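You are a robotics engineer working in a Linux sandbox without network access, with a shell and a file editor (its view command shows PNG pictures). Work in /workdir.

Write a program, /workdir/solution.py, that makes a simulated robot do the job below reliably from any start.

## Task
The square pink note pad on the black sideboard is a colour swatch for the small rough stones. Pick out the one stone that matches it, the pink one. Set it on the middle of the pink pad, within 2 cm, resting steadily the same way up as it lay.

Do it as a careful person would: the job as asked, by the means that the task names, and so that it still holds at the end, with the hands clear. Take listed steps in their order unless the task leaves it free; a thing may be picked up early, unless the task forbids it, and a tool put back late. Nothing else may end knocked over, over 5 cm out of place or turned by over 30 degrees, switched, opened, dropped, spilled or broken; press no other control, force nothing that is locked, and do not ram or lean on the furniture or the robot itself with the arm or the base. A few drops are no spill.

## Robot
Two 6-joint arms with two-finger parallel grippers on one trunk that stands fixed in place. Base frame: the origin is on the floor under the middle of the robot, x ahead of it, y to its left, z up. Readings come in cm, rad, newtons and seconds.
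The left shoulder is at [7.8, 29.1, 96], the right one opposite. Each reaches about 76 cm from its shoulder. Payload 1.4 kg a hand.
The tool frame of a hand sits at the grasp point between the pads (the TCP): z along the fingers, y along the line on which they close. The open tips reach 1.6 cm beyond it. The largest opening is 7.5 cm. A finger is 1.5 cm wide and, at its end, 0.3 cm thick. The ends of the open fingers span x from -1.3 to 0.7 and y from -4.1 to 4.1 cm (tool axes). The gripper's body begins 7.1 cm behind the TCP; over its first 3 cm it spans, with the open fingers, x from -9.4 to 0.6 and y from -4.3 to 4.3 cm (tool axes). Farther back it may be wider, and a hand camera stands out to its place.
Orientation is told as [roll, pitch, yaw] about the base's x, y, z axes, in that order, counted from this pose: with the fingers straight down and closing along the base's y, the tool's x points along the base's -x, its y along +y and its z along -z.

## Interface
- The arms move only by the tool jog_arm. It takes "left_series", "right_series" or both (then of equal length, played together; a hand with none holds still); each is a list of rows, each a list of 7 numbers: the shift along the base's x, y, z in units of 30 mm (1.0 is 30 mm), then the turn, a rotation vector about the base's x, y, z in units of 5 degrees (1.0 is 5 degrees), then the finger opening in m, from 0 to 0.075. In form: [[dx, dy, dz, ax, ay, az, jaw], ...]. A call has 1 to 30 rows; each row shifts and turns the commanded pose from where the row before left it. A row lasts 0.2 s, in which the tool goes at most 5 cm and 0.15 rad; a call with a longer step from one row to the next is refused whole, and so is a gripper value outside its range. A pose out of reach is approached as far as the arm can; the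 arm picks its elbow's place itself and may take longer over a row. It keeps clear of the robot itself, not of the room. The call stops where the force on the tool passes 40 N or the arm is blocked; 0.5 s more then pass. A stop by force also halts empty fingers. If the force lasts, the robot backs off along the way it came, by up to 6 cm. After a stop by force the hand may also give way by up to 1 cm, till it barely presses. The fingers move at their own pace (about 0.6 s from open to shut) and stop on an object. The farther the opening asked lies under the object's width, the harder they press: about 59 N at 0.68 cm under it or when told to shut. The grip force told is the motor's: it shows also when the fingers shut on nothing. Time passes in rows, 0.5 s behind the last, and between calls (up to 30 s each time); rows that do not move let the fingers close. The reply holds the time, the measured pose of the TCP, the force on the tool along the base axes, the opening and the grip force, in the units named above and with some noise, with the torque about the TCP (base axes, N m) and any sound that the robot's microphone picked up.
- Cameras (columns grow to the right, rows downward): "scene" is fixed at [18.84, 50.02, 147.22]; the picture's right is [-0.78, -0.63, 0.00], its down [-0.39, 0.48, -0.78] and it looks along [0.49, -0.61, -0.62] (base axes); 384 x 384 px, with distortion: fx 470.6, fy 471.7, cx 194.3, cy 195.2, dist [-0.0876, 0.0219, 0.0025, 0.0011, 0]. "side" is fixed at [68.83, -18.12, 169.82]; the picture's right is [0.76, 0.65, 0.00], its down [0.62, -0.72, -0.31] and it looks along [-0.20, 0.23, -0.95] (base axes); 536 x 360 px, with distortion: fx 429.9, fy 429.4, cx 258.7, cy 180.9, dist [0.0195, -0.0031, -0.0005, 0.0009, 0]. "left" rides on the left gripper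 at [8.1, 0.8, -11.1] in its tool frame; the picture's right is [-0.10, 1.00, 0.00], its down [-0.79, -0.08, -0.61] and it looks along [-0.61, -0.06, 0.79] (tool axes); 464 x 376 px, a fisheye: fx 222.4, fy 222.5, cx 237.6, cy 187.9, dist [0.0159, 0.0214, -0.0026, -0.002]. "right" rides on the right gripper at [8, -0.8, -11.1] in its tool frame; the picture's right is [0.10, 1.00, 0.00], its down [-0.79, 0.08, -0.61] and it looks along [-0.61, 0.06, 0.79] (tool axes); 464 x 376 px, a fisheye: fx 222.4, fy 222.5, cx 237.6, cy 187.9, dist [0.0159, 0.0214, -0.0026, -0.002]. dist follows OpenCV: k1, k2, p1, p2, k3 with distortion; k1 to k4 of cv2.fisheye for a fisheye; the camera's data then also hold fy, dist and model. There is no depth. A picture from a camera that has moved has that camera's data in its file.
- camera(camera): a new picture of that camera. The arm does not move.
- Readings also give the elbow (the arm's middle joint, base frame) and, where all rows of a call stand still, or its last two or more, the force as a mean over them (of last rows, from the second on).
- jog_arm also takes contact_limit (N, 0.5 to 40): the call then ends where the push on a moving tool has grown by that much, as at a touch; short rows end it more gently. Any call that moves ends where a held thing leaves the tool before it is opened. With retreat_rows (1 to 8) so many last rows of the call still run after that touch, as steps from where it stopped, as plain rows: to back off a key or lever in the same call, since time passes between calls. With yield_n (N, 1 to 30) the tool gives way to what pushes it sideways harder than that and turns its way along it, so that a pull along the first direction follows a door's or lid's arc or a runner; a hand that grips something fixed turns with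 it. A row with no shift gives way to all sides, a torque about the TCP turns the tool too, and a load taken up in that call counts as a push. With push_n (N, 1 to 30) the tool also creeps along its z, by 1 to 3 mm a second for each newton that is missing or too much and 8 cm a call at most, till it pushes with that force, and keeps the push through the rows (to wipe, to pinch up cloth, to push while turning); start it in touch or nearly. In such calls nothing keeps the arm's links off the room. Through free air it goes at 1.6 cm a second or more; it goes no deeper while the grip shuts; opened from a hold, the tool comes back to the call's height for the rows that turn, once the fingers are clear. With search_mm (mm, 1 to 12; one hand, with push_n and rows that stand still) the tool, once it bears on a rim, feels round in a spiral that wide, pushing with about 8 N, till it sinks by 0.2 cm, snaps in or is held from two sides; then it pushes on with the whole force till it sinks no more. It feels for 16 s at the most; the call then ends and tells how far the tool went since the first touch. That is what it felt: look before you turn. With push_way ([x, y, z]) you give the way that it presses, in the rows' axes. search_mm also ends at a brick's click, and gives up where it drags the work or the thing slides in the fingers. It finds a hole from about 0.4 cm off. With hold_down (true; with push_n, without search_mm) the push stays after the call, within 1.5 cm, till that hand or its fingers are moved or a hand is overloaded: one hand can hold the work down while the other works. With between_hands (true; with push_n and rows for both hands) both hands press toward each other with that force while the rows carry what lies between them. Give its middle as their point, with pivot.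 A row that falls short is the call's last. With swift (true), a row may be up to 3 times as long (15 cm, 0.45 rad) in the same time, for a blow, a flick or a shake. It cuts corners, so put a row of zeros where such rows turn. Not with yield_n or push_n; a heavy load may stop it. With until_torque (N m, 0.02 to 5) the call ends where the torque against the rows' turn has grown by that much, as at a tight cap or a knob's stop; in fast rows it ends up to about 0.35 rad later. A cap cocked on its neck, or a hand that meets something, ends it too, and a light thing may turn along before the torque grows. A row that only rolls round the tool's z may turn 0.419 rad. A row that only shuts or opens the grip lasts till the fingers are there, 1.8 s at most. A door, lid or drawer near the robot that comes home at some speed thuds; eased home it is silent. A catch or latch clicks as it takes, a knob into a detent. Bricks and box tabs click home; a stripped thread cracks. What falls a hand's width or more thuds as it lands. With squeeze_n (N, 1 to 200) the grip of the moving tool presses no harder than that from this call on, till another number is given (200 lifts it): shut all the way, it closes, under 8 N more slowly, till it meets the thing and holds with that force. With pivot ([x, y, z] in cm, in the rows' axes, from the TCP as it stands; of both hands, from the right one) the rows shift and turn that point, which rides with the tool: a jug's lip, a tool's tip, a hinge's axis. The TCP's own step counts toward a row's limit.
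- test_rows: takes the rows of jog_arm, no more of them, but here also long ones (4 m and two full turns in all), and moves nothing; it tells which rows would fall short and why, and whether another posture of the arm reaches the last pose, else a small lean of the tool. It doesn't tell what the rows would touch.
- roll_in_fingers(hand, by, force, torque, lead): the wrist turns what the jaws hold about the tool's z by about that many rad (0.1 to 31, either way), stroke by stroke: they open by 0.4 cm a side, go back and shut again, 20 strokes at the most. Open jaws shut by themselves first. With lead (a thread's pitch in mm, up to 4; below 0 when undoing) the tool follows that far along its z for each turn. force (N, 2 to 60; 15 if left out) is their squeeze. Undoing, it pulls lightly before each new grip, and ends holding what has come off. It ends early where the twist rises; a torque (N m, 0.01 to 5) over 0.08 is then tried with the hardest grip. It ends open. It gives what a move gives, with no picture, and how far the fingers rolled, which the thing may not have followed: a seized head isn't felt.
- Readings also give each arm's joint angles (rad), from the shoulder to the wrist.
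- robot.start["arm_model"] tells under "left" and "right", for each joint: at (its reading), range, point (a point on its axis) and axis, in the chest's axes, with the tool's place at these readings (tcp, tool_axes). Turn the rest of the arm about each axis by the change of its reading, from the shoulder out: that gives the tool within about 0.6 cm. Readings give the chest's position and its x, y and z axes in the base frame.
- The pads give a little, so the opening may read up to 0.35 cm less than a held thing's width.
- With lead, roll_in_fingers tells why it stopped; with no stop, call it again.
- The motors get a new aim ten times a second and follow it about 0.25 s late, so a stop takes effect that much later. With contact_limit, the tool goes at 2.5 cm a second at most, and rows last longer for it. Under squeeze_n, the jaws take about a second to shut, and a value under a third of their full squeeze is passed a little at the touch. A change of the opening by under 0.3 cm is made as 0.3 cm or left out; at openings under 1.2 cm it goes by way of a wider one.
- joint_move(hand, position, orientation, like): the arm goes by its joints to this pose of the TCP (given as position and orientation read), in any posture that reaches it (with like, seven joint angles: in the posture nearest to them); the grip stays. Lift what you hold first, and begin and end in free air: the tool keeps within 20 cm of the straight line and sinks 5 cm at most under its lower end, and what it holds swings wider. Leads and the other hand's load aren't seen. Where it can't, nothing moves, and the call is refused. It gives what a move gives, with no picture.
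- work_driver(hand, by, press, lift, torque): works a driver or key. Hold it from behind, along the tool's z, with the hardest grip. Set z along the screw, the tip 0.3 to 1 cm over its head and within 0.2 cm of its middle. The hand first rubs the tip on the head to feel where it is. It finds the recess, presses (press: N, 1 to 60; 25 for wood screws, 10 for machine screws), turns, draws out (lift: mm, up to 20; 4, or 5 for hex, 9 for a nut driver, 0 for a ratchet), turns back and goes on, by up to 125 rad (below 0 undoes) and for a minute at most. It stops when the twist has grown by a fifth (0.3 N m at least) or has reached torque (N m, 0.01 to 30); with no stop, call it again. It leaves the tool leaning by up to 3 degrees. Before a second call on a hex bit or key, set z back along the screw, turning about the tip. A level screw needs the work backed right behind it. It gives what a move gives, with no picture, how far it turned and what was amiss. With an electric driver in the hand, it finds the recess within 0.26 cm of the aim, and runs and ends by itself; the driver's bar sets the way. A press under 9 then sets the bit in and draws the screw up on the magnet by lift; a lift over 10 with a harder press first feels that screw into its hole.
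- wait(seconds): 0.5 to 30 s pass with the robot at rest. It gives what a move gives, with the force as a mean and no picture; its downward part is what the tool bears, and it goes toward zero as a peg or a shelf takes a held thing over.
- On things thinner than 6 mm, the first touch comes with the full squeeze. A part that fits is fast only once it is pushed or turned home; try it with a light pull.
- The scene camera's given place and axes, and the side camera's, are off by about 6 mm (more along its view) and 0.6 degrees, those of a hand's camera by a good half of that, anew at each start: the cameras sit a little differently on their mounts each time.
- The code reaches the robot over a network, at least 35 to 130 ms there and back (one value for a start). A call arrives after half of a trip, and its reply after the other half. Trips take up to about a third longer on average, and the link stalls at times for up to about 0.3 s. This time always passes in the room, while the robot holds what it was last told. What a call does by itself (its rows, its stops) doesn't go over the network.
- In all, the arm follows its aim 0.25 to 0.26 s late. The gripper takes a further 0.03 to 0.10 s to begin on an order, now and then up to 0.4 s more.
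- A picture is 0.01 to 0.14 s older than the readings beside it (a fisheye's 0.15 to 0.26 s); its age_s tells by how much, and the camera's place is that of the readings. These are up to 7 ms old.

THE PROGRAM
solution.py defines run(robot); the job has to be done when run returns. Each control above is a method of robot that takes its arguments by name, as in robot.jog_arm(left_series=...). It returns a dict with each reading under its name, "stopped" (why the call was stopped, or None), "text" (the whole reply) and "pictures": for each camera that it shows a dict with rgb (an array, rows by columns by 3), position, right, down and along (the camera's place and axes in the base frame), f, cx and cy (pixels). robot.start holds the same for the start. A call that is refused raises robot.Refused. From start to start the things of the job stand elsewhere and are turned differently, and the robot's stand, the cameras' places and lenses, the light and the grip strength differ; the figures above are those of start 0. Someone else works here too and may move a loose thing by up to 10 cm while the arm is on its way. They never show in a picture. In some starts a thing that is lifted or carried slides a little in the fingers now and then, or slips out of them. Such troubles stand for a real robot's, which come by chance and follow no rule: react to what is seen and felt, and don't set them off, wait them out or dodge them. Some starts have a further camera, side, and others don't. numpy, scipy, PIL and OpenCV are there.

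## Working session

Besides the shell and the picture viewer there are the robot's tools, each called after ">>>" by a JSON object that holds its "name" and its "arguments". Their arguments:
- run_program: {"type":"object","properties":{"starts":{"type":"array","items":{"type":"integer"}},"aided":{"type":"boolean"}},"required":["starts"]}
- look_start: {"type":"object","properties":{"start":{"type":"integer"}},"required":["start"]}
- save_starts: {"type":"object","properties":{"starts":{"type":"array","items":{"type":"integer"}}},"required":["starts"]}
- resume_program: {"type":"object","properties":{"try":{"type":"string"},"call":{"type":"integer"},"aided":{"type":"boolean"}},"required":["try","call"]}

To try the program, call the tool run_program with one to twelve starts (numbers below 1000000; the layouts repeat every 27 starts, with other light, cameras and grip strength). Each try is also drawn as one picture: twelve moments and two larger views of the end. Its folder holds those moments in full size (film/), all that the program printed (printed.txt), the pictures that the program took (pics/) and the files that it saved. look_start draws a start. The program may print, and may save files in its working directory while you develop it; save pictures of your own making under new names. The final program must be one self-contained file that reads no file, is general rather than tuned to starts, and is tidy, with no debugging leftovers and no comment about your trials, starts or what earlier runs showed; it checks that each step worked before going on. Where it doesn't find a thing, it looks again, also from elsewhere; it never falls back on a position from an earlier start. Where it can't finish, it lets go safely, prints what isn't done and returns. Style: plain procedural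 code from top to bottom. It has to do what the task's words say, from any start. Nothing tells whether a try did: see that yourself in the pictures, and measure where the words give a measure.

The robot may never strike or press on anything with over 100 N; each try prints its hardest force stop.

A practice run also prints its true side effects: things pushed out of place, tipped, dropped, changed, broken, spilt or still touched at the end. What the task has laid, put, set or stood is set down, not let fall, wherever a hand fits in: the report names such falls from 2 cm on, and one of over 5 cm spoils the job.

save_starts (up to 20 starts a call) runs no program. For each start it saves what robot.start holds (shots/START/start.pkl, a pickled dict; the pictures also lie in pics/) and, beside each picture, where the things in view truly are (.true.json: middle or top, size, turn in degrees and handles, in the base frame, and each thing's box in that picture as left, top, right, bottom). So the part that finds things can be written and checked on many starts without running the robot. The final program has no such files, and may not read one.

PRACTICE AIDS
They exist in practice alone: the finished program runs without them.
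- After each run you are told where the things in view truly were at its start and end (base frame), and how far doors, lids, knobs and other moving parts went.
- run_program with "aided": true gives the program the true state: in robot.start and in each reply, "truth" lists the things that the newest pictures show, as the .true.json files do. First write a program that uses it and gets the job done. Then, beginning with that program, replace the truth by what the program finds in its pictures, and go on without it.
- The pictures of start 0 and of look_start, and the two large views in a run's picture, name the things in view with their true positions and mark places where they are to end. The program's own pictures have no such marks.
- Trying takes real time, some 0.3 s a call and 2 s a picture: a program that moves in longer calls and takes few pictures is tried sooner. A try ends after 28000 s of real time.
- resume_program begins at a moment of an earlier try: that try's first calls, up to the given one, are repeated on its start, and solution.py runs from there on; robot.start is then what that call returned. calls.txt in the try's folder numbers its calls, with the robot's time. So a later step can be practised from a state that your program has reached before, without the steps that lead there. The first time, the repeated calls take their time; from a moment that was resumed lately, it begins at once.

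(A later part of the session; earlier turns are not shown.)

```bash
cd /workdir && ls && cat core.py && cat exp2_base.py && cat e3.py
```

```text
ba.py
cam.py
colstat.py
core.py
crops.py
e2.py
e3.py
e4.py
e5.py
est_test.py
exp2_base.py
exp_base.py
grid.py
kin.py
mont.py
ov.py
pics
pk.py
runs
shots
show.py
solution.py
start0
tools_truth.py
v
zoom.py
import cv2
import numpy as np
from scipy import ndimage
from scipy.optimize import least_squares
from scipy.spatial.transform import Rotation

UP = np.array([0.0, 0.0, 1.0])
FINGERS_DOWN = np.diag([-1.0, 1.0, -1.0])
JOINT_DOUBT = np.radians([0.4, 0.4, 0.4, 2.5, 2.5, 2.5])
MOUNT_DOUBT = np.r_[np.radians([0.35] * 3), 0.35, 0.35, 0.6]
HANDS = ("left", "right")

def unit(v):
    return v / np.linalg.norm(v, axis=-1, keepdims=True)

def turn(vector):
    return cv2.Rodrigues(np.asarray(vector, float))[0]

def tool_axes(heading, tilt):
    return turn(UP * np.radians(heading)) @ turn([0, -np.radians(tilt), 0]) @ FINGERS_DOWN

def read_pose(reply, hand):
    axes = Rotation.from_euler("xyz", reply[hand + "_orientation"]).as_matrix() @ FINGERS_DOWN
    return np.array(reply[hand + "_position"], float), axes

def arm_shape(start, hand):
    model = start["arm_model"][hand]
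    chest, chest_axes = np.array(start["chest position"]), np.array(start["chest axes"])
    points = chest + np.array(model["point"]) @ chest_axes
    ways = np.array(model["axis"]) @ chest_axes
    base, shoulder, _, elbow, wrist, _, roll = points
    cross = roll + ways[6] * (ways[6] @ (points[5] - roll))
    tcp = chest + np.array(model["tcp"]) @ chest_axes
    return dict(base=np.r_[base[:2], shoulder[2]], shoulder=np.linalg.norm((shoulder - base)[:2]),
                upper=np.linalg.norm(elbow - shoulder), fore=np.linalg.norm(wrist - elbow),
                wrist=np.linalg.norm(cross - wrist),
                cross=np.array(model["tool_axes"]) @ chest_axes @ (cross - tcp))

def joint_lines(arm, position, axes):
    cross = position + axes @ arm["cross"]
    out = unit((cross - arm["base"]) * [1, 1, 0])
    side = np.array([-out[1], out[0], 0])
    link = unit(axes[:, 2] - side * (side @ axes[:, 2]))
    wrist = cross - arm["wrist"] * link
    shoulder = arm["base"] + arm["shoulder"] * out
    span = np.linalg.norm(wrist - shoulder)
    line = (wrist - shoulder) / span
    along = min((span ** 2 + arm["upper"] ** 2 - arm["fore"] ** 2) / (2 * span), arm["upper"])
    elbow = shoulder + along * line + np.sqrt(arm["upper"] ** 2 - along ** 2) * np.cross(line, side)
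    points = np.array([arm["base"], shoulder, elbow, wrist, cross, cross])
    ways = np.array([UP, side, side, side, np.cross(side, link), axes[:, 2]])
    return points, ways, arm["upper"] + arm["fore"] - span

def bend(lines, offsets, position, axes):
    for point, way, angle in reversed(list(zip(lines[0], lines[1], offsets))):
        rotation = turn(way * angle)
        position, axes = point + rotation @ (position - point), rotation @ axes
    return position, axes

def lens(picture):
    matrix = np.array([[picture["f"], 0, picture["cx"]], [0, picture.get("fy", picture["f"]), picture["cy"]], [0, 0, 1.0]])
    return matrix, np.array(picture.get("dist", np.zeros(5)), float)

def pixel_rays(picture, pixels):
    matrix, dist = lens(picture)
    pixels = np.asarray(pixels, float).reshape(-1, 2)
    if picture.get("model") != "fisheye":
        flat = cv2.undistortPoints(pixels[:, None], matrix, dist)[:, 0]
        return unit(np.c_[flat, np.ones(len(flat))])
    flat = (pixels - matrix[:2, 2]) / matrix.diagonal()[:2]
    angle = radius = np.linalg.norm(flat, axis=1) + 1e-9
    for _ in range(8):
        angle = radius / np.polyval(np.r_[dist[3::-1], 1], angle ** 2)
    return np.c_[flat * (np.sin(angle) / radius)[:, None], np.cos(angle)]
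import pickle
np.set_printoptions(precision=2,suppress=True,linewidth=200)
def pinkmap(rgb,s=1.0):
    im=cv2.GaussianBlur(rgb.astype(np.float32),(0,0),s)
    L=np.log(im+8);m=L[...,0]+L[...,2]-2*L[...,1];w=L[...,0]-L[...,2]
    ok=(im.max(2)<245)&(im.min(2)>25)
    return m-np.median(m[ok]),w-np.median(w[ok]),im
class X:
    def __init__(s,robot):
        s.robot=robot;s.log=[];s.r=robot.start;s.cmd={h:read_pose(s.r,h) for h in HANDS};s.jaw={h:.075 for h in HANDS}
        s.arm={h:arm_shape(s.r,h) for h in HANDS};s.dq={h:np.zeros(6) for h in HANDS};s.mt={h:np.zeros(6) for h in HANDS};s.sights={h:[] for h in HANDS};s.T={}
        s.upd(s.r)
    def upd(s,r):
        for t in r.get('truth',[]): s.T[t['name']]=t
    def stone(s):
        t=s.T['rhodonite stone'];return np.array(t['centre']),t['yaw'],t['tilt']
    def true(s,h):
        p=read_pose(s.r,h);return bend(joint_lines(s.arm[h],*p),s.dq[h],*p)
    def polar(s,h,r,a,z): return np.r_[s.arm[h]['base'][:2]+r*np.array([np.cos(np.radians(a)),np.sin(np.radians(a))]),z]
    def topolar(s,h,p):
        d=np.array(p[:2])-s.arm[h]['base'][:2];return np.linalg.norm(d),np.degrees(np.arctan2(d[1],d[0]))
    def jog(s,h,d,w,step=2.,still=2,**k):
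        jaw=s.jaw[h]
        n=int(min(28,max(1,np.ceil(np.linalg.norm(d)/step),np.ceil(np.linalg.norm(w)/.08))))
        rows=[list(d/n/3)+list(np.degrees(w)/n/5)+[jaw]]*n+[[0]*6+[jaw]]*still
        r=s.robot.jog_arm(**{h+'_series':rows},**k);s.r=r;s.upd(r)
        s.cmd[h]=(s.cmd[h][0]+d,turn(w)@s.cmd[h][1])
        short=[l for l in r['text'].split('\n') if 'reach' in l]
        if short or r['stopped']: s.cmd[h]=read_pose(r,h);print('STOP',r['stopped'],short)
        s.log.append(('go',h,*s.cmd[h],r))
    def go(s,h,p,R,**k):
        p,R=bend(joint_lines(s.arm[h],p,R),-s.dq[h],p,R)
        s.jog(h,p-s.cmd[h][0],Rotation.from_matrix(R@s.cmd[h][1].T).as_rotvec(),**k)
    def fine(s,h,p,R,n=3,tol=.15,**k):
        for i in range(n):
            q,Q=s.true(h)
            if np.linalg.norm(p-q)<tol: break
            s.jog(h,p-q,Rotation.from_matrix(R@Q.T).as_rotvec(),**k)
    def grip(s,h,jaw,**k):
        s.jaw[h]=jaw;s.jog(h,np.zeros(3),np.zeros(3),still=6,**k)
    def pic(s,c,tag=''):
        r=s.robot.camera(camera=c);s.upd(r); s.log.append(('pic',c,r,tag,s.r)); return r['pictures'][c]
    def see(s,h,tag):
        p=s.pic(h,tag);st=s.stone()[0];C=np.array(p['position']);A=np.array([p['right'],p['down'],p['along']]).T
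        m,w,im=pinkmap(p['rgb']);lab,n=ndimage.label((m>.28)&(w<.8*m+.15)&(im[...,0]>30));best=None
        for k in range(1,n+1):
            yy,xx=np.nonzero(lab==k)
            if len(xx)<150: continue
            ray=unit(pixel_rays(p,np.c_[xx,yy]).mean(0))
            if ray@unit((st-C)@A)>np.cos(.2) and (best is None or len(xx)>best[0]): best=(len(xx),ray)
        if best is None: print('unseen');return
        s.sights[h].append((C,A,joint_lines(s.arm[h],*read_pose(s.r,h)),best[1],st))
        def res(x):
            r=[x];m=x[6:]*MOUNT_DOUBT*.55
            for C,A,ln,ray,st in s.sights[h]:
                C,A=bend(ln,x[:6]*JOINT_DOUBT,C+A@m[3:],A@turn(m[:3]));v=(st-C)@A;d=np.linalg.norm(v)
                r.append((v/d-ray)*d/.15)
            return np.concatenate(r)
        r=least_squares(res,np.zeros(12));s.dq[h]=r.x[:6]*JOINT_DOUBT
    def save(s): pickle.dump(s.log,open('log.pkl','wb'))
def run(robot):
    x=X(robot);h='left'
    st=x.stone()[0];r,a=x.topolar(h,st);x.jaw[h]=.056
    x.go(h,x.polar(h,40,a,101),tool_axes(a,10))
    x.go(h,x.polar(h,r-9,a,95),tool_axes(a,30));x.see(h,'survey')
    x.go(h,x.polar(h,r-2,a-10,93),tool_axes(a-10,55));x.see(h,'hover-10')
    R=tool_axes(a,50)
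    x.go(h,st+[0,0,8],R);x.see(h,'hover')
    x.fine(h,st+[0,0,5.5],R);x.see(h,'hover5')
    print('dq',np.degrees(x.dq[h]))
    for dz in(3.5,2,1,.5,0,-.5,-1):
        x.fine(h,st+[0,0,dz],R,n=1,step=.7)
        print(dz,x.true(h)[0]-st,'lag',(read_pose(x.r,h)[0]-x.cmd[h][0]),x.r.get(h+'_mean force'))
        if dz in(2,):x.pic(h,'down')
    x.pic(h,'down');x.pic('side');print('before',x.stone())
    x.grip(h,0,squeeze_n=15);x.pic(h,'shut');print('shut',x.stone(),x.r[h+'_gripper_width'],x.r[h+'_gripper_force'],x.true(h)[0]-st)
    x.fine(h,st+[0,0,6],R,step=1,tol=.5);x.pic(h,'held');print('lifted',x.stone(),x.r[h+'_gripper_width'],x.r[h+'_gripper_force'],x.true(h)[0]-x.stone()[0])
    x.pic('scene')
    pad=np.array(x.T['sticky notes']['centre']);r2,a2=x.topolar(h,pad)
    R2=tool_axes(a2,62);P=pad+[0,0,1.5]
    x.go(h,P+[0,0,6],R2);x.pic(h,'overpad');x.pic('side');print('over',x.stone(),x.true(h)[0]-x.stone()[0])
    for dz in(3.5,2,1,.5,0,-.5):
        x.fine(h,P+[0,0,dz],R2,n=1,step=.7)
        print(dz,x.true(h)[0]-P,'lag',(read_pose(x.r,h)[0]-x.cmd[h][0]),x.r.get(h+'_mean force'),x.stone())
    x.pic(h,'set')
    x.grip(h,.05);x.pic(h,'open');print('open',x.stone())
    x.fine(h,P+[0,0,7],R2,step=1,tol=.5);x.pic(h,'after')
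    x.go(h,x.polar(h,r2-12,a2,96),tool_axes(a2,35));x.pic(h,'after');x.pic('scene');print('end',x.stone())
    x.save()
```

```bash
cd /workdir && cat est_test.py && cat ba.py && cat tools_truth.py && cat cam.py && cat grid.py show.py zoom.py && ls runs
```

```text
import pickle,sys
from core import *
import ba,cam
from tools_truth import start
from exp_base import thing
np.set_printoptions(precision=2,suppress=True,linewidth=200)
def fit(S,sights,z0,zs,P0):
    names=sorted({s['cam'] for s in sights})
    def unpack(x): return x[:6],{n:x[6+6*i:12+6*i] for i,n in enumerate(names)},x[-6:].reshape(2,3)
    def campose(s,dq,mt):
        C,A=s['C'],s['A'];k=.55 if s['cam']=='left' else 1
        m=mt[s['cam']]*MOUNT_DOUBT*k;C=C+A@m[3:];A=A@turn(m[:3])
        if s['cam']=='left': C,A=bend(s['lines'],dq*JOINT_DOUBT,C,A)
        return C,A
    def res(x):
        dq,mt,P=unpack(x);r=[x[:-6]]
        for s in sights:
            C,A=campose(s,dq,mt);v=(P[s['k']]-C)@A;d=np.linalg.norm(v)
            r.append((v/d-s['ray'])*d/np.hypot(s['sig'],d*.002))
        r.append([(P[1,2]-z0)/zs,(P[0,2]-P[1,2]-1)/.4])
        return np.concatenate(r)
    r=least_squares(res,np.r_[np.zeros(6+6*len(names)),P0.ravel()])
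    return r,unpack,res
def padray(p,C,A,pad):
    b=ba.blob(p,np.array(pad['centre']),60,.22)
    if b is None: return None
    v=p['rgb'][...,0];mask=b[2]&(v>.5*np.percentile(v[b[2]],80))
    cs,_=cv2.findContours(mask.astype(np.uint8),cv2.RETR_EXTERNAL,cv2.CHAIN_APPROX_NONE)
    c=max(cs,key=len)[:,0];d=pixel_rays(p,c)@A.T;X=C+d*((82.5-C[2])/d[:,2])[:,None]
    M=cv2.moments(cv2.convexHull(X[:,:2].astype(np.float32)));Q=np.array([M['m10']/M['m00'],M['m01']/M['m00'],82.5])
    return unit((Q-C)@A)
for d in sys.argv[1:]:
    L=pickle.load(open(f'runs/{d}/log.pkl','rb'));S=start(int(d.split('start')[1]));arm=arm_shape(S,'left')
    E=[e for e in L if e[0]=='pic' and e[1]=='left']
    st=np.array(thing(E[0][2],'rhodonite stone')['centre']);pad=thing(E[0][2],'sticky notes')
    sights=[]
    for n,p,tag,rep in [(n,S['pictures'][n],n,None) for n in('scene','side')]+[('left',e[2]['pictures']['left'],e[3],e[4]) for e in E]:
        C=np.array(p['position']);A=cam.axes(p).T;s=dict(cam=n,C=C,A=A,tag=tag)
        if rep: s['pose']=read_pose(rep,'left');s['lines']=joint_lines(arm,*s['pose'])
        b=ba.blob(p,st) if not tag.startswith('pad') else None
        if b is not None: sights.append(dict(s,k=0,ray=pixel_rays(p,b[0])[0],sig=.15))
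        if tag.startswith('s'):
            r=padray(p,C,A,pad)
            if r is not None: sights.append(dict(s,k=1,ray=r,sig=.3))
    print(d)
    for nm,tags,zs in [('all',None,.05),('all-noz',None,5),('few',('scene','survey','survey-10','hover','hover5'),.05),('few-noz',('scene','survey','survey-10','hover','hover5'),5),('few2',('scene','survey','hover-10','hover','hover5'),.05),('few2-noz',('scene','survey','hover-10','hover','hover5'),5),('nostep',('scene','survey','hover','hover5'),.05)]:
        ss=[s for s in sights if tags is None or s['tag'] in tags]
        r,unpack,res=fit(S,ss,82.5,zs,np.array([st,pad['centre']]))
        rp=st,tool_axes(np.degrees(np.arctan2(st[1]-30,st[0]-6)),55);ln=joint_lines(arm,*rp)
        def g(x):
            dq,mt,P=unpack(x);p,A=bend(ln,dq*JOINT_DOUBT,*rp);return (P[0]-p)@turn(UP*np.arctan2(st[1]-30,st[0]-6))
        G=np.array([(g(r.x+e)-g(r.x))/1e-4 for e in np.eye(len(r.x))*1e-4]).T;Cv=G@np.linalg.inv(r.jac.T@r.jac)@G.T
        dq,mt,P=unpack(r.x)
        print('  %-9s'%nm,'chi2 %4.1f/%d'%(2*r.cost,2*len(ss)-4),'dq',np.degrees(dq*JOINT_DOUBT)[3:],'stone',P[0]-st,'pad',P[1]-pad['centre'],'rel',g(r.x),'sd',np.sqrt(Cv.diagonal()))
print(arm)
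import sys,pickle,cv2,numpy as np
from scipy.spatial.transform import Rotation as Rot
from scipy.optimize import least_squares
from scipy.sparse import lil_matrix
from scipy import ndimage as ndi
from cam import *
from exp_base import pose,thing
def pink(rgb,s=1.0):
    im=cv2.GaussianBlur(rgb.astype(np.float32),(0,0),s)
    L=np.log(im+8);m=L[...,0]+L[...,2]-2*L[...,1];w=L[...,0]-L[...,2]
    ok=(im.max(2)<245)&(im.min(2)>25)
    return m-np.median(m[ok]),w-np.median(w[ok]),im
def rays(p,uv):
    uv=np.atleast_2d(uv).astype(float)
    u=(uv-[p['cx'],p['cy']])/[p['f'],p['fy']];td=np.hypot(*u.T)+1e-12;d=p['dist'];th=td.copy()
    for _ in range(12): th=td/(1+d[0]*th**2+d[1]*th**4+d[2]*th**6+d[3]*th**8)
    return np.c_[u*(np.sin(th)/td)[:,None],np.cos(th)]
def blob(p,X,rad=45,thr=.28):
    m,w,im=pink(p['rgb']);lab,n=ndi.label((m>thr)&(w<.8*m+.15)&(im[...,0]>30))
    u=proj(p,X)[0];best=None
    for k in range(1,n+1):
        yy,xx=np.nonzero(lab==k)
        if len(xx)<15: continue
        c=np.array([xx.mean(),yy.mean()])
        if np.linalg.norm(c-u)<rad and (best is None or len(xx)>best[1]): best=(c,len(xx),lab==k)
    return best
def solve(pics,st,verbose=True):
    stack=np.array([cv2.cvtColor(p['rgb'],cv2.COLOR_RGB2GRAY) for p in pics])
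    H,W=stack[0].shape;mask=np.zeros((H,W),np.uint8)
    cv2.circle(mask,(int(pics[0]['cx']),int(pics[0]['cy'])),228,255,-1)
    cv2.fillPoly(mask,[np.array([[190,150],[310,150],[400,260],[360,376],[140,376],[110,260]])],0)
    sift=cv2.SIFT_create(contrastThreshold=.015)
    F=[]
    for g in stack:
        g=cv2.resize((255*(g/255.)**.7).astype(np.uint8),None,fx=1,fy=1)
        k,d=sift.detectAndCompute(g,mask);F.append((np.array([a.pt for a in k])-.25,d))
    Rs=[axes(p).T for p in pics];Cs=[np.array(p['position']) for p in pics]
    B=[rays(p,f[0]) for p,f in zip(pics,F)]
    par={}
    def find(a):
        while par.setdefault(a,a)!=a: a=par[a]
        return a
    bf=cv2.BFMatcher()
    for i in range(len(pics)):
        for j in range(i+1,len(pics)):
            ms=[a for a,b in bf.knnMatch(F[i][1],F[j][1],k=2) if a.distance<.75*b.distance]
            if len(ms)<15: continue
            a=np.array([m.queryIdx for m in ms]);b=np.array([m.trainIdx for m in ms])
            t=Cs[j]-Cs[i];t/=np.linalg.norm(t)
            def res(x):
                ra=B[i][a]@Rs[i].T;rb=B[j][b]@(Rot.from_rotvec(x[:3]).as_matrix()@Rs[j]).T
                n=np.cross(t+x[3:],ra);n/=np.linalg.norm(n,axis=1)[:,None]
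                return np.r_[(n*rb).sum(1)*222,x[:3]/.03,x[3:]/.1]
            x=np.zeros(6)
            for sc in(5,1): x=least_squares(res,x,loss='cauchy',f_scale=sc).x
            ok=np.abs(res(x)[:len(a)])<1.2
            if ok.sum()<12: continue
            for u,v in zip(a[ok],b[ok]): par[find((i,u))]=find((j,v))
    tr={}
    for k in list(par): tr.setdefault(find(k),[]).append(k)
    tr=[t for t in tr.values() if len(t)>=3 and len({a for a,_ in t})==len(t)]
    obs=[];P0=[]
    for n,t in enumerate(tr):
        i,u=t[0];d0=Rs[i]@B[i][u]
        rho=np.linspace(0,.1,101)
        e=sum(np.linalg.norm(np.cross((lambda v:v/np.linalg.norm(v,axis=1)[:,None])(d0+rho[:,None]*(Cs[i]-Cs[j])),Rs[j]@B[j][v]),axis=1) for j,v in t)
        P0.append(np.r_[d0,rho[np.argmin(e)],Cs[i]])
        obs+=[(j,n,*B[j][v]) for j,v in t]
    P0=np.array(P0);obs=np.array(obs);ci=obs[:,0].astype(int);pi=obs[:,1].astype(int);bo=obs[:,2:]
    return dict(P0=P0,ci=ci,pi=pi,bo=bo,Rs=np.array(Rs),Cs=np.array(Cs))
def adjust(D,anch,sp=1.0,sr=.07):
    P0,ci,pi,bo,Rs,Cs=[D[k] for k in('P0','ci','pi','bo','Rs','Cs')]
    N=len(Rs);M=len(P0)
    e1=np.cross(P0[:,:3],[.3,.1,1]);e1/=np.linalg.norm(e1,axis=1)[:,None];e2=np.cross(P0[:,:3],e1)
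    ai=np.array([a[0] for a in anch]);aX=np.array([a[1] for a in anch]);ab=np.array([a[2] for a in anch]);aw=np.array([a[3] for a in anch])
    def tang(b):
        t1=np.cross(b,[0,1,0]);t1/=np.linalg.norm(t1,axis=1)[:,None];return t1,np.cross(b,t1)
    t1,t2=tang(bo);s1,s2=tang(ab)
    def res(x):
        c=x[:6*N].reshape(N,6);q=x[6*N:].reshape(M,3)
        R=Rot.from_rotvec(c[:,:3]).as_matrix()@Rs;C=Cs+c[:,3:]
        d=P0[:,:3]+q[:,:1]*e1+q[:,1:2]*e2;rho=P0[:,3]+q[:,2]
        v=d[pi]+rho[pi,None]*(P0[pi,4:]-C[ci]);v=np.einsum('nij,ni->nj',R[ci],v);v/=np.linalg.norm(v,axis=1)[:,None]
        w=np.einsum('nij,ni->nj',R[ai],aX-C[ai]);w/=np.linalg.norm(w,axis=1)[:,None]
        return np.r_[(v*t1).sum(1)*400,(v*t2).sum(1)*400,(w*s1).sum(1)*222*aw,(w*s2).sum(1)*222*aw,(c/np.r_[[sr]*3,[sp]*3]).ravel()]
    x=np.zeros(6*N+3*M);K=len(ci);A=len(ai)
    for it in range(40):
        r=res(x);J=np.zeros((len(r),len(x)))
        for k in range(6):
            dx=np.zeros_like(x);dx[k:6*N:6]=1e-6;dr=(res(x+dx)-r)/1e-6
            rows=np.arange(2*K+2*A);J[rows,6*np.r_[ci,ci,ai,ai]+k]=dr[rows]
            J[2*K+2*A+np.arange(N)*6+k,np.arange(N)*6+k]=dr[2*K+2*A+np.arange(N)*6+k]
        for k in range(3):
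            dx=np.zeros_like(x);dx[6*N+k::3]=1e-6;dr=(res(x+dx)-r)/1e-6
            J[np.arange(2*K),6*N+3*np.r_[pi,pi]+k]=dr[:2*K]
        sc=max(1.5,20*.7**it);w=np.ones(len(r));e=np.hypot(r[:K],r[K:2*K]);w[:2*K]=np.tile(1/(1+(e/sc)**2),2)
        import scipy.sparse as S,scipy.sparse.linalg as SL
        Js=S.csr_matrix(J*np.sqrt(w)[:,None]);Hs=Js.T@Js
        x-=SL.spsolve((Hs+S.diags(Hs.diagonal()*1e-5+1e-3)).tocsc(),Js.T@(r*np.sqrt(w)))
    r=res(x);c=x[:6*N].reshape(N,6)
    return c,np.median(np.hypot(r[:K],r[K:2*K]))/400*222,np.hypot(r[2*K:2*K+A],r[2*K+A:2*K+2*A])/aw
def padfit(p,pad):
    # pose that lays the true pad's outline on the bright pink patch; gives the bearings of its top corners
    top=padcorners(pad['centre'],pad['yaw'],83);bot=top-[0,0,1]
    m,w,im=pink(p['rgb'],.7);b=blob(p,top.mean(0),60,.25)
    if b is None: return None
    v=im[...,0];mask=b[2]&(v>.6*np.percentile(v[b[2]],80))
    cs,_=cv2.findContours(cv2.resize(cv2.GaussianBlur(mask.astype(np.float32),(0,0),.7),None,fx=4,fy=4).__gt__(.5).astype(np.uint8),cv2.RETR_EXTERNAL,cv2.CHAIN_APPROX_NONE)
    c=(max(cs,key=len)[::4,0]-1.5)/4
    X=(np.vstack([top,bot])-p['position'])@axes(p).T;X0=X.mean(0)
    def pts(x): return (X-X0)@Rot.from_rotvec(x[:3]).as_matrix().T+X0+x[3:]
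    def res(x):
        h=cv2.convexHull(projc(p,pts(x)).astype(np.float32))
        return np.r_[[cv2.pointPolygonTest(h,tuple(map(float,q)),True) for q in c],x[:3]/.05]
    d=rays(p,b[0])[0];x=np.r_[0,0,0,d*np.linalg.norm(X0)-X0]
    r=least_squares(res,x,loss='soft_l1',diff_step=None,jac=lambda x:np.array([(res(x+e)-res(x-e))/2/e.sum() for e in np.diag([.003]*3+[.02]*3)]).T)
    Y=pts(r.x)[:4]
    return top,Y/np.linalg.norm(Y,axis=1)[:,None],np.abs(r.fun).mean()
if __name__=='__main__':
  np.set_printoptions(precision=2,suppress=True,linewidth=200)
  out={}
  for d in sys.argv[1:]:
    L=pickle.load(open(f'runs/{d}/log.pkl','rb'))
    E=[e for e in L if e[0]=='pic' and e[1]=='left'];pics=[e[2]['pictures']['left'] for e in E]
    st=np.array(thing(E[0][2],'rhodonite stone')['centre']);pad=thing(E[0][2],'sticky notes')
    D=solve(pics,st);anch=[]
    for i,p in enumerate(pics):
        if E[i][3].startswith('pad'): continue
        b=blob(p,st)
        if b is not None: anch.append((i,st,rays(p,b[0])[0],1))
        if E[i][3].startswith('survey'):
            f=padfit(p,pad)
            if f is not None and f[2]<1: anch+=[(i,X,v,1.5) for X,v in zip(f[0],f[1])]
    c,med,ae=adjust(D,anch)
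    print(d,'tracks',len(D['P0']),'med',round(med,2),'anch',len(ae),ae.mean().round(2))
    for i,e in enumerate(E):
        tp,TR=pose(e[4],'left');a=np.arctan2(tp[1]-30,tp[0]-6);Z=Rot.from_euler('z',-a).as_matrix()
        dt=c[i,3:]+(Rot.from_rotvec(c[i,:3]).as_matrix()-np.eye(3))@(tp-D['Cs'][i])
        print('  %-10s'%e[3],(D['ci']==i).sum(),'rot',np.degrees(Z@c[i,:3]),'cam',Z@c[i,3:],'tcp',Z@dt)
    pickle.dump((c,D),open(f'runs/{d}/ba.pkl','wb'))
import json,glob,pickle,os
def truth(s):
    T={}
    for f in sorted(glob.glob(f'shots/{s}/pics/*.true.json')):
        for t in json.load(open(f))['things']:
            k=(t['name'],tuple(t['centre']))
            T.setdefault(k,dict(t,boxes={}))
            if 'box' in t: T[k]['boxes'][os.path.basename(f)[4:-10]]=t['box']
    return list(T.values())
def start(s): return pickle.load(open(f'shots/{s}/start.pkl','rb'))
if __name__=='__main__':
  for s in range(40):
    S=start(s)
    print('==',s,list(S['pictures']),S['left_position'],S['right_position'],S['chest position'],S['chest axes'][0], S['pictures']['scene']['position'], S['pictures']['side']['position'] if 'side' in S['pictures'] else None)
    for t in truth(s):
        if s<3 or t['name'] in('rhodonite stone','sticky notes','stone dish'):
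            print('   ',t['name'],t['centre'],t['size'],t['yaw'],t['tilt'],t['foot_top_z'],list(t['boxes']))
import numpy as np,cv2
def axes(p): return np.array([p['right'],p['down'],p['along']],float)
def K(p): return np.array([[p['f'],0,p['cx']],[0,p.get('fy',p['f']),p['cy']],[0,0,1.]])
def projc(p,X):
    X=np.atleast_2d(X).astype(float);d=np.array(p.get('dist',[0]*5),float)
    if p.get('model')=='fisheye':
        r=np.hypot(X[:,0],X[:,1])+1e-12;th=np.arctan2(r,X[:,2])
        td=th*(1+d[0]*th**2+d[1]*th**4+d[2]*th**6+d[3]*th**8)
        u=X[:,:2]*(td/r)[:,None]
    else:
        x,y=X[:,0]/X[:,2],X[:,1]/X[:,2];r2=x*x+y*y;k=1+d[0]*r2+d[1]*r2**2+d[4]*r2**3
        u=np.c_[x*k+2*d[2]*x*y+d[3]*(r2+2*x*x),y*k+d[2]*(r2+2*y*y)+2*d[3]*x*y]
    return u*[p['f'],p.get('fy',p['f'])]+[p['cx'],p['cy']]
def proj(p,X): return projc(p,(np.atleast_2d(X)-p['position'])@axes(p).T)
def padcorners(c,yaw,z,s=3.8):
    a=np.radians(yaw)+np.pi/4+np.arange(4)*np.pi/2
    return np.c_[c[0]+s*2**.5*np.cos(a),c[1]+s*2**.5*np.sin(a),np.full(4,z)]
import sys,cv2,numpy as np
def grid(ims,n,out,labels=None):
    H=max(i.shape[0] for i in ims);W=max(i.shape[1] for i in ims)
    R=(len(ims)+n-1)//n
    M=np.zeros((R*H,n*W,3),np.uint8)
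    for k,i in enumerate(ims):
        i=i.copy()
        if labels: cv2.putText(i,str(labels[k]),(3,14),0,0.45,(0,255,0),1)
        M[k//n*H:k//n*H+i.shape[0],k%n*W:k%n*W+i.shape[1]]=i
    cv2.imwrite(out,M)
if __name__=='__main__':
    n=int(sys.argv[1]);fs=sys.argv[2:]
    grid([cv2.imread(f) for f in fs],n,'v/a.png',[f.split('/')[1][:14]+' '+f.split('/')[-1] for f in fs])
import sys,pickle,cv2
from grid import grid
ims=[];lab=[]
for d in sys.argv[2].split(','):
  L=pickle.load(open(f'runs/{d}/log.pkl','rb'))
  for e in L:
    if e[0]=='pic' and (e[3] in sys.argv[3].split(',') or e[1] in sys.argv[3].split(',')):
        ims.append(e[2]['pictures'][e[1]]['rgb'][...,::-1]);lab.append(d+' '+e[1]+' '+str(e[3]))
grid(ims,int(sys.argv[1]),'v/a.png',lab)
import sys,pickle,cv2,numpy as np
from grid import grid
ims=[];lab=[]
for d in sys.argv[2].split(','):
  L=pickle.load(open(f'runs/{d}/log.pkl','rb'))
  for e in L:
    if e[0]=='pic' and (e[3] in sys.argv[3].split(',')):
        im=e[2]['pictures'][e[1]]['rgb'][40:260,130:370,::-1]
        ims.append(cv2.resize((255*(im/255.)**.75).astype(np.uint8),None,fx=1.6,fy=1.6,interpolation=cv2.INTER_CUBIC));lab.append(d+' '+e[1]+' '+str(e[3]))
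grid(ims,int(sys.argv[1]),'v/a.png',lab)
003_start0
007_start0
007_start1
007_start16
007_start17
007_start3
007_start5
008_start3
009_start35
009_start8
010_start35
011_start35
```

View /workdir/start0/pics/000_scene.png

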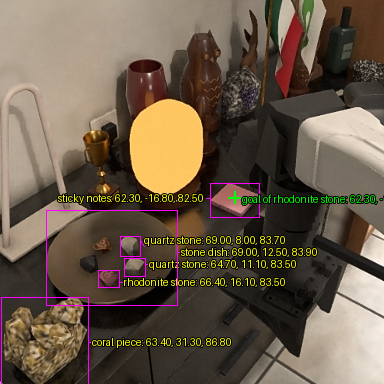

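```bash
cd /workdir && python zoom.py 4 008_start3 hover,hover5,down,shut,held,overpad,set,open,after && ls runs/008_start3 runs/008_start3/film | head -40
```

```text
runs/008_start3:
calls.txt
film
film.png
log.pkl
pics
printed.txt
solution.py

runs/008_start3/film:
00_0s.png
01_5s.png
02_12s.png
03_24s.png
04_30s.png
05_36s.png
06_37s.png
07_42s.png
08_49s.png
09_62s.png
10_62s.png
11_62s.png
```

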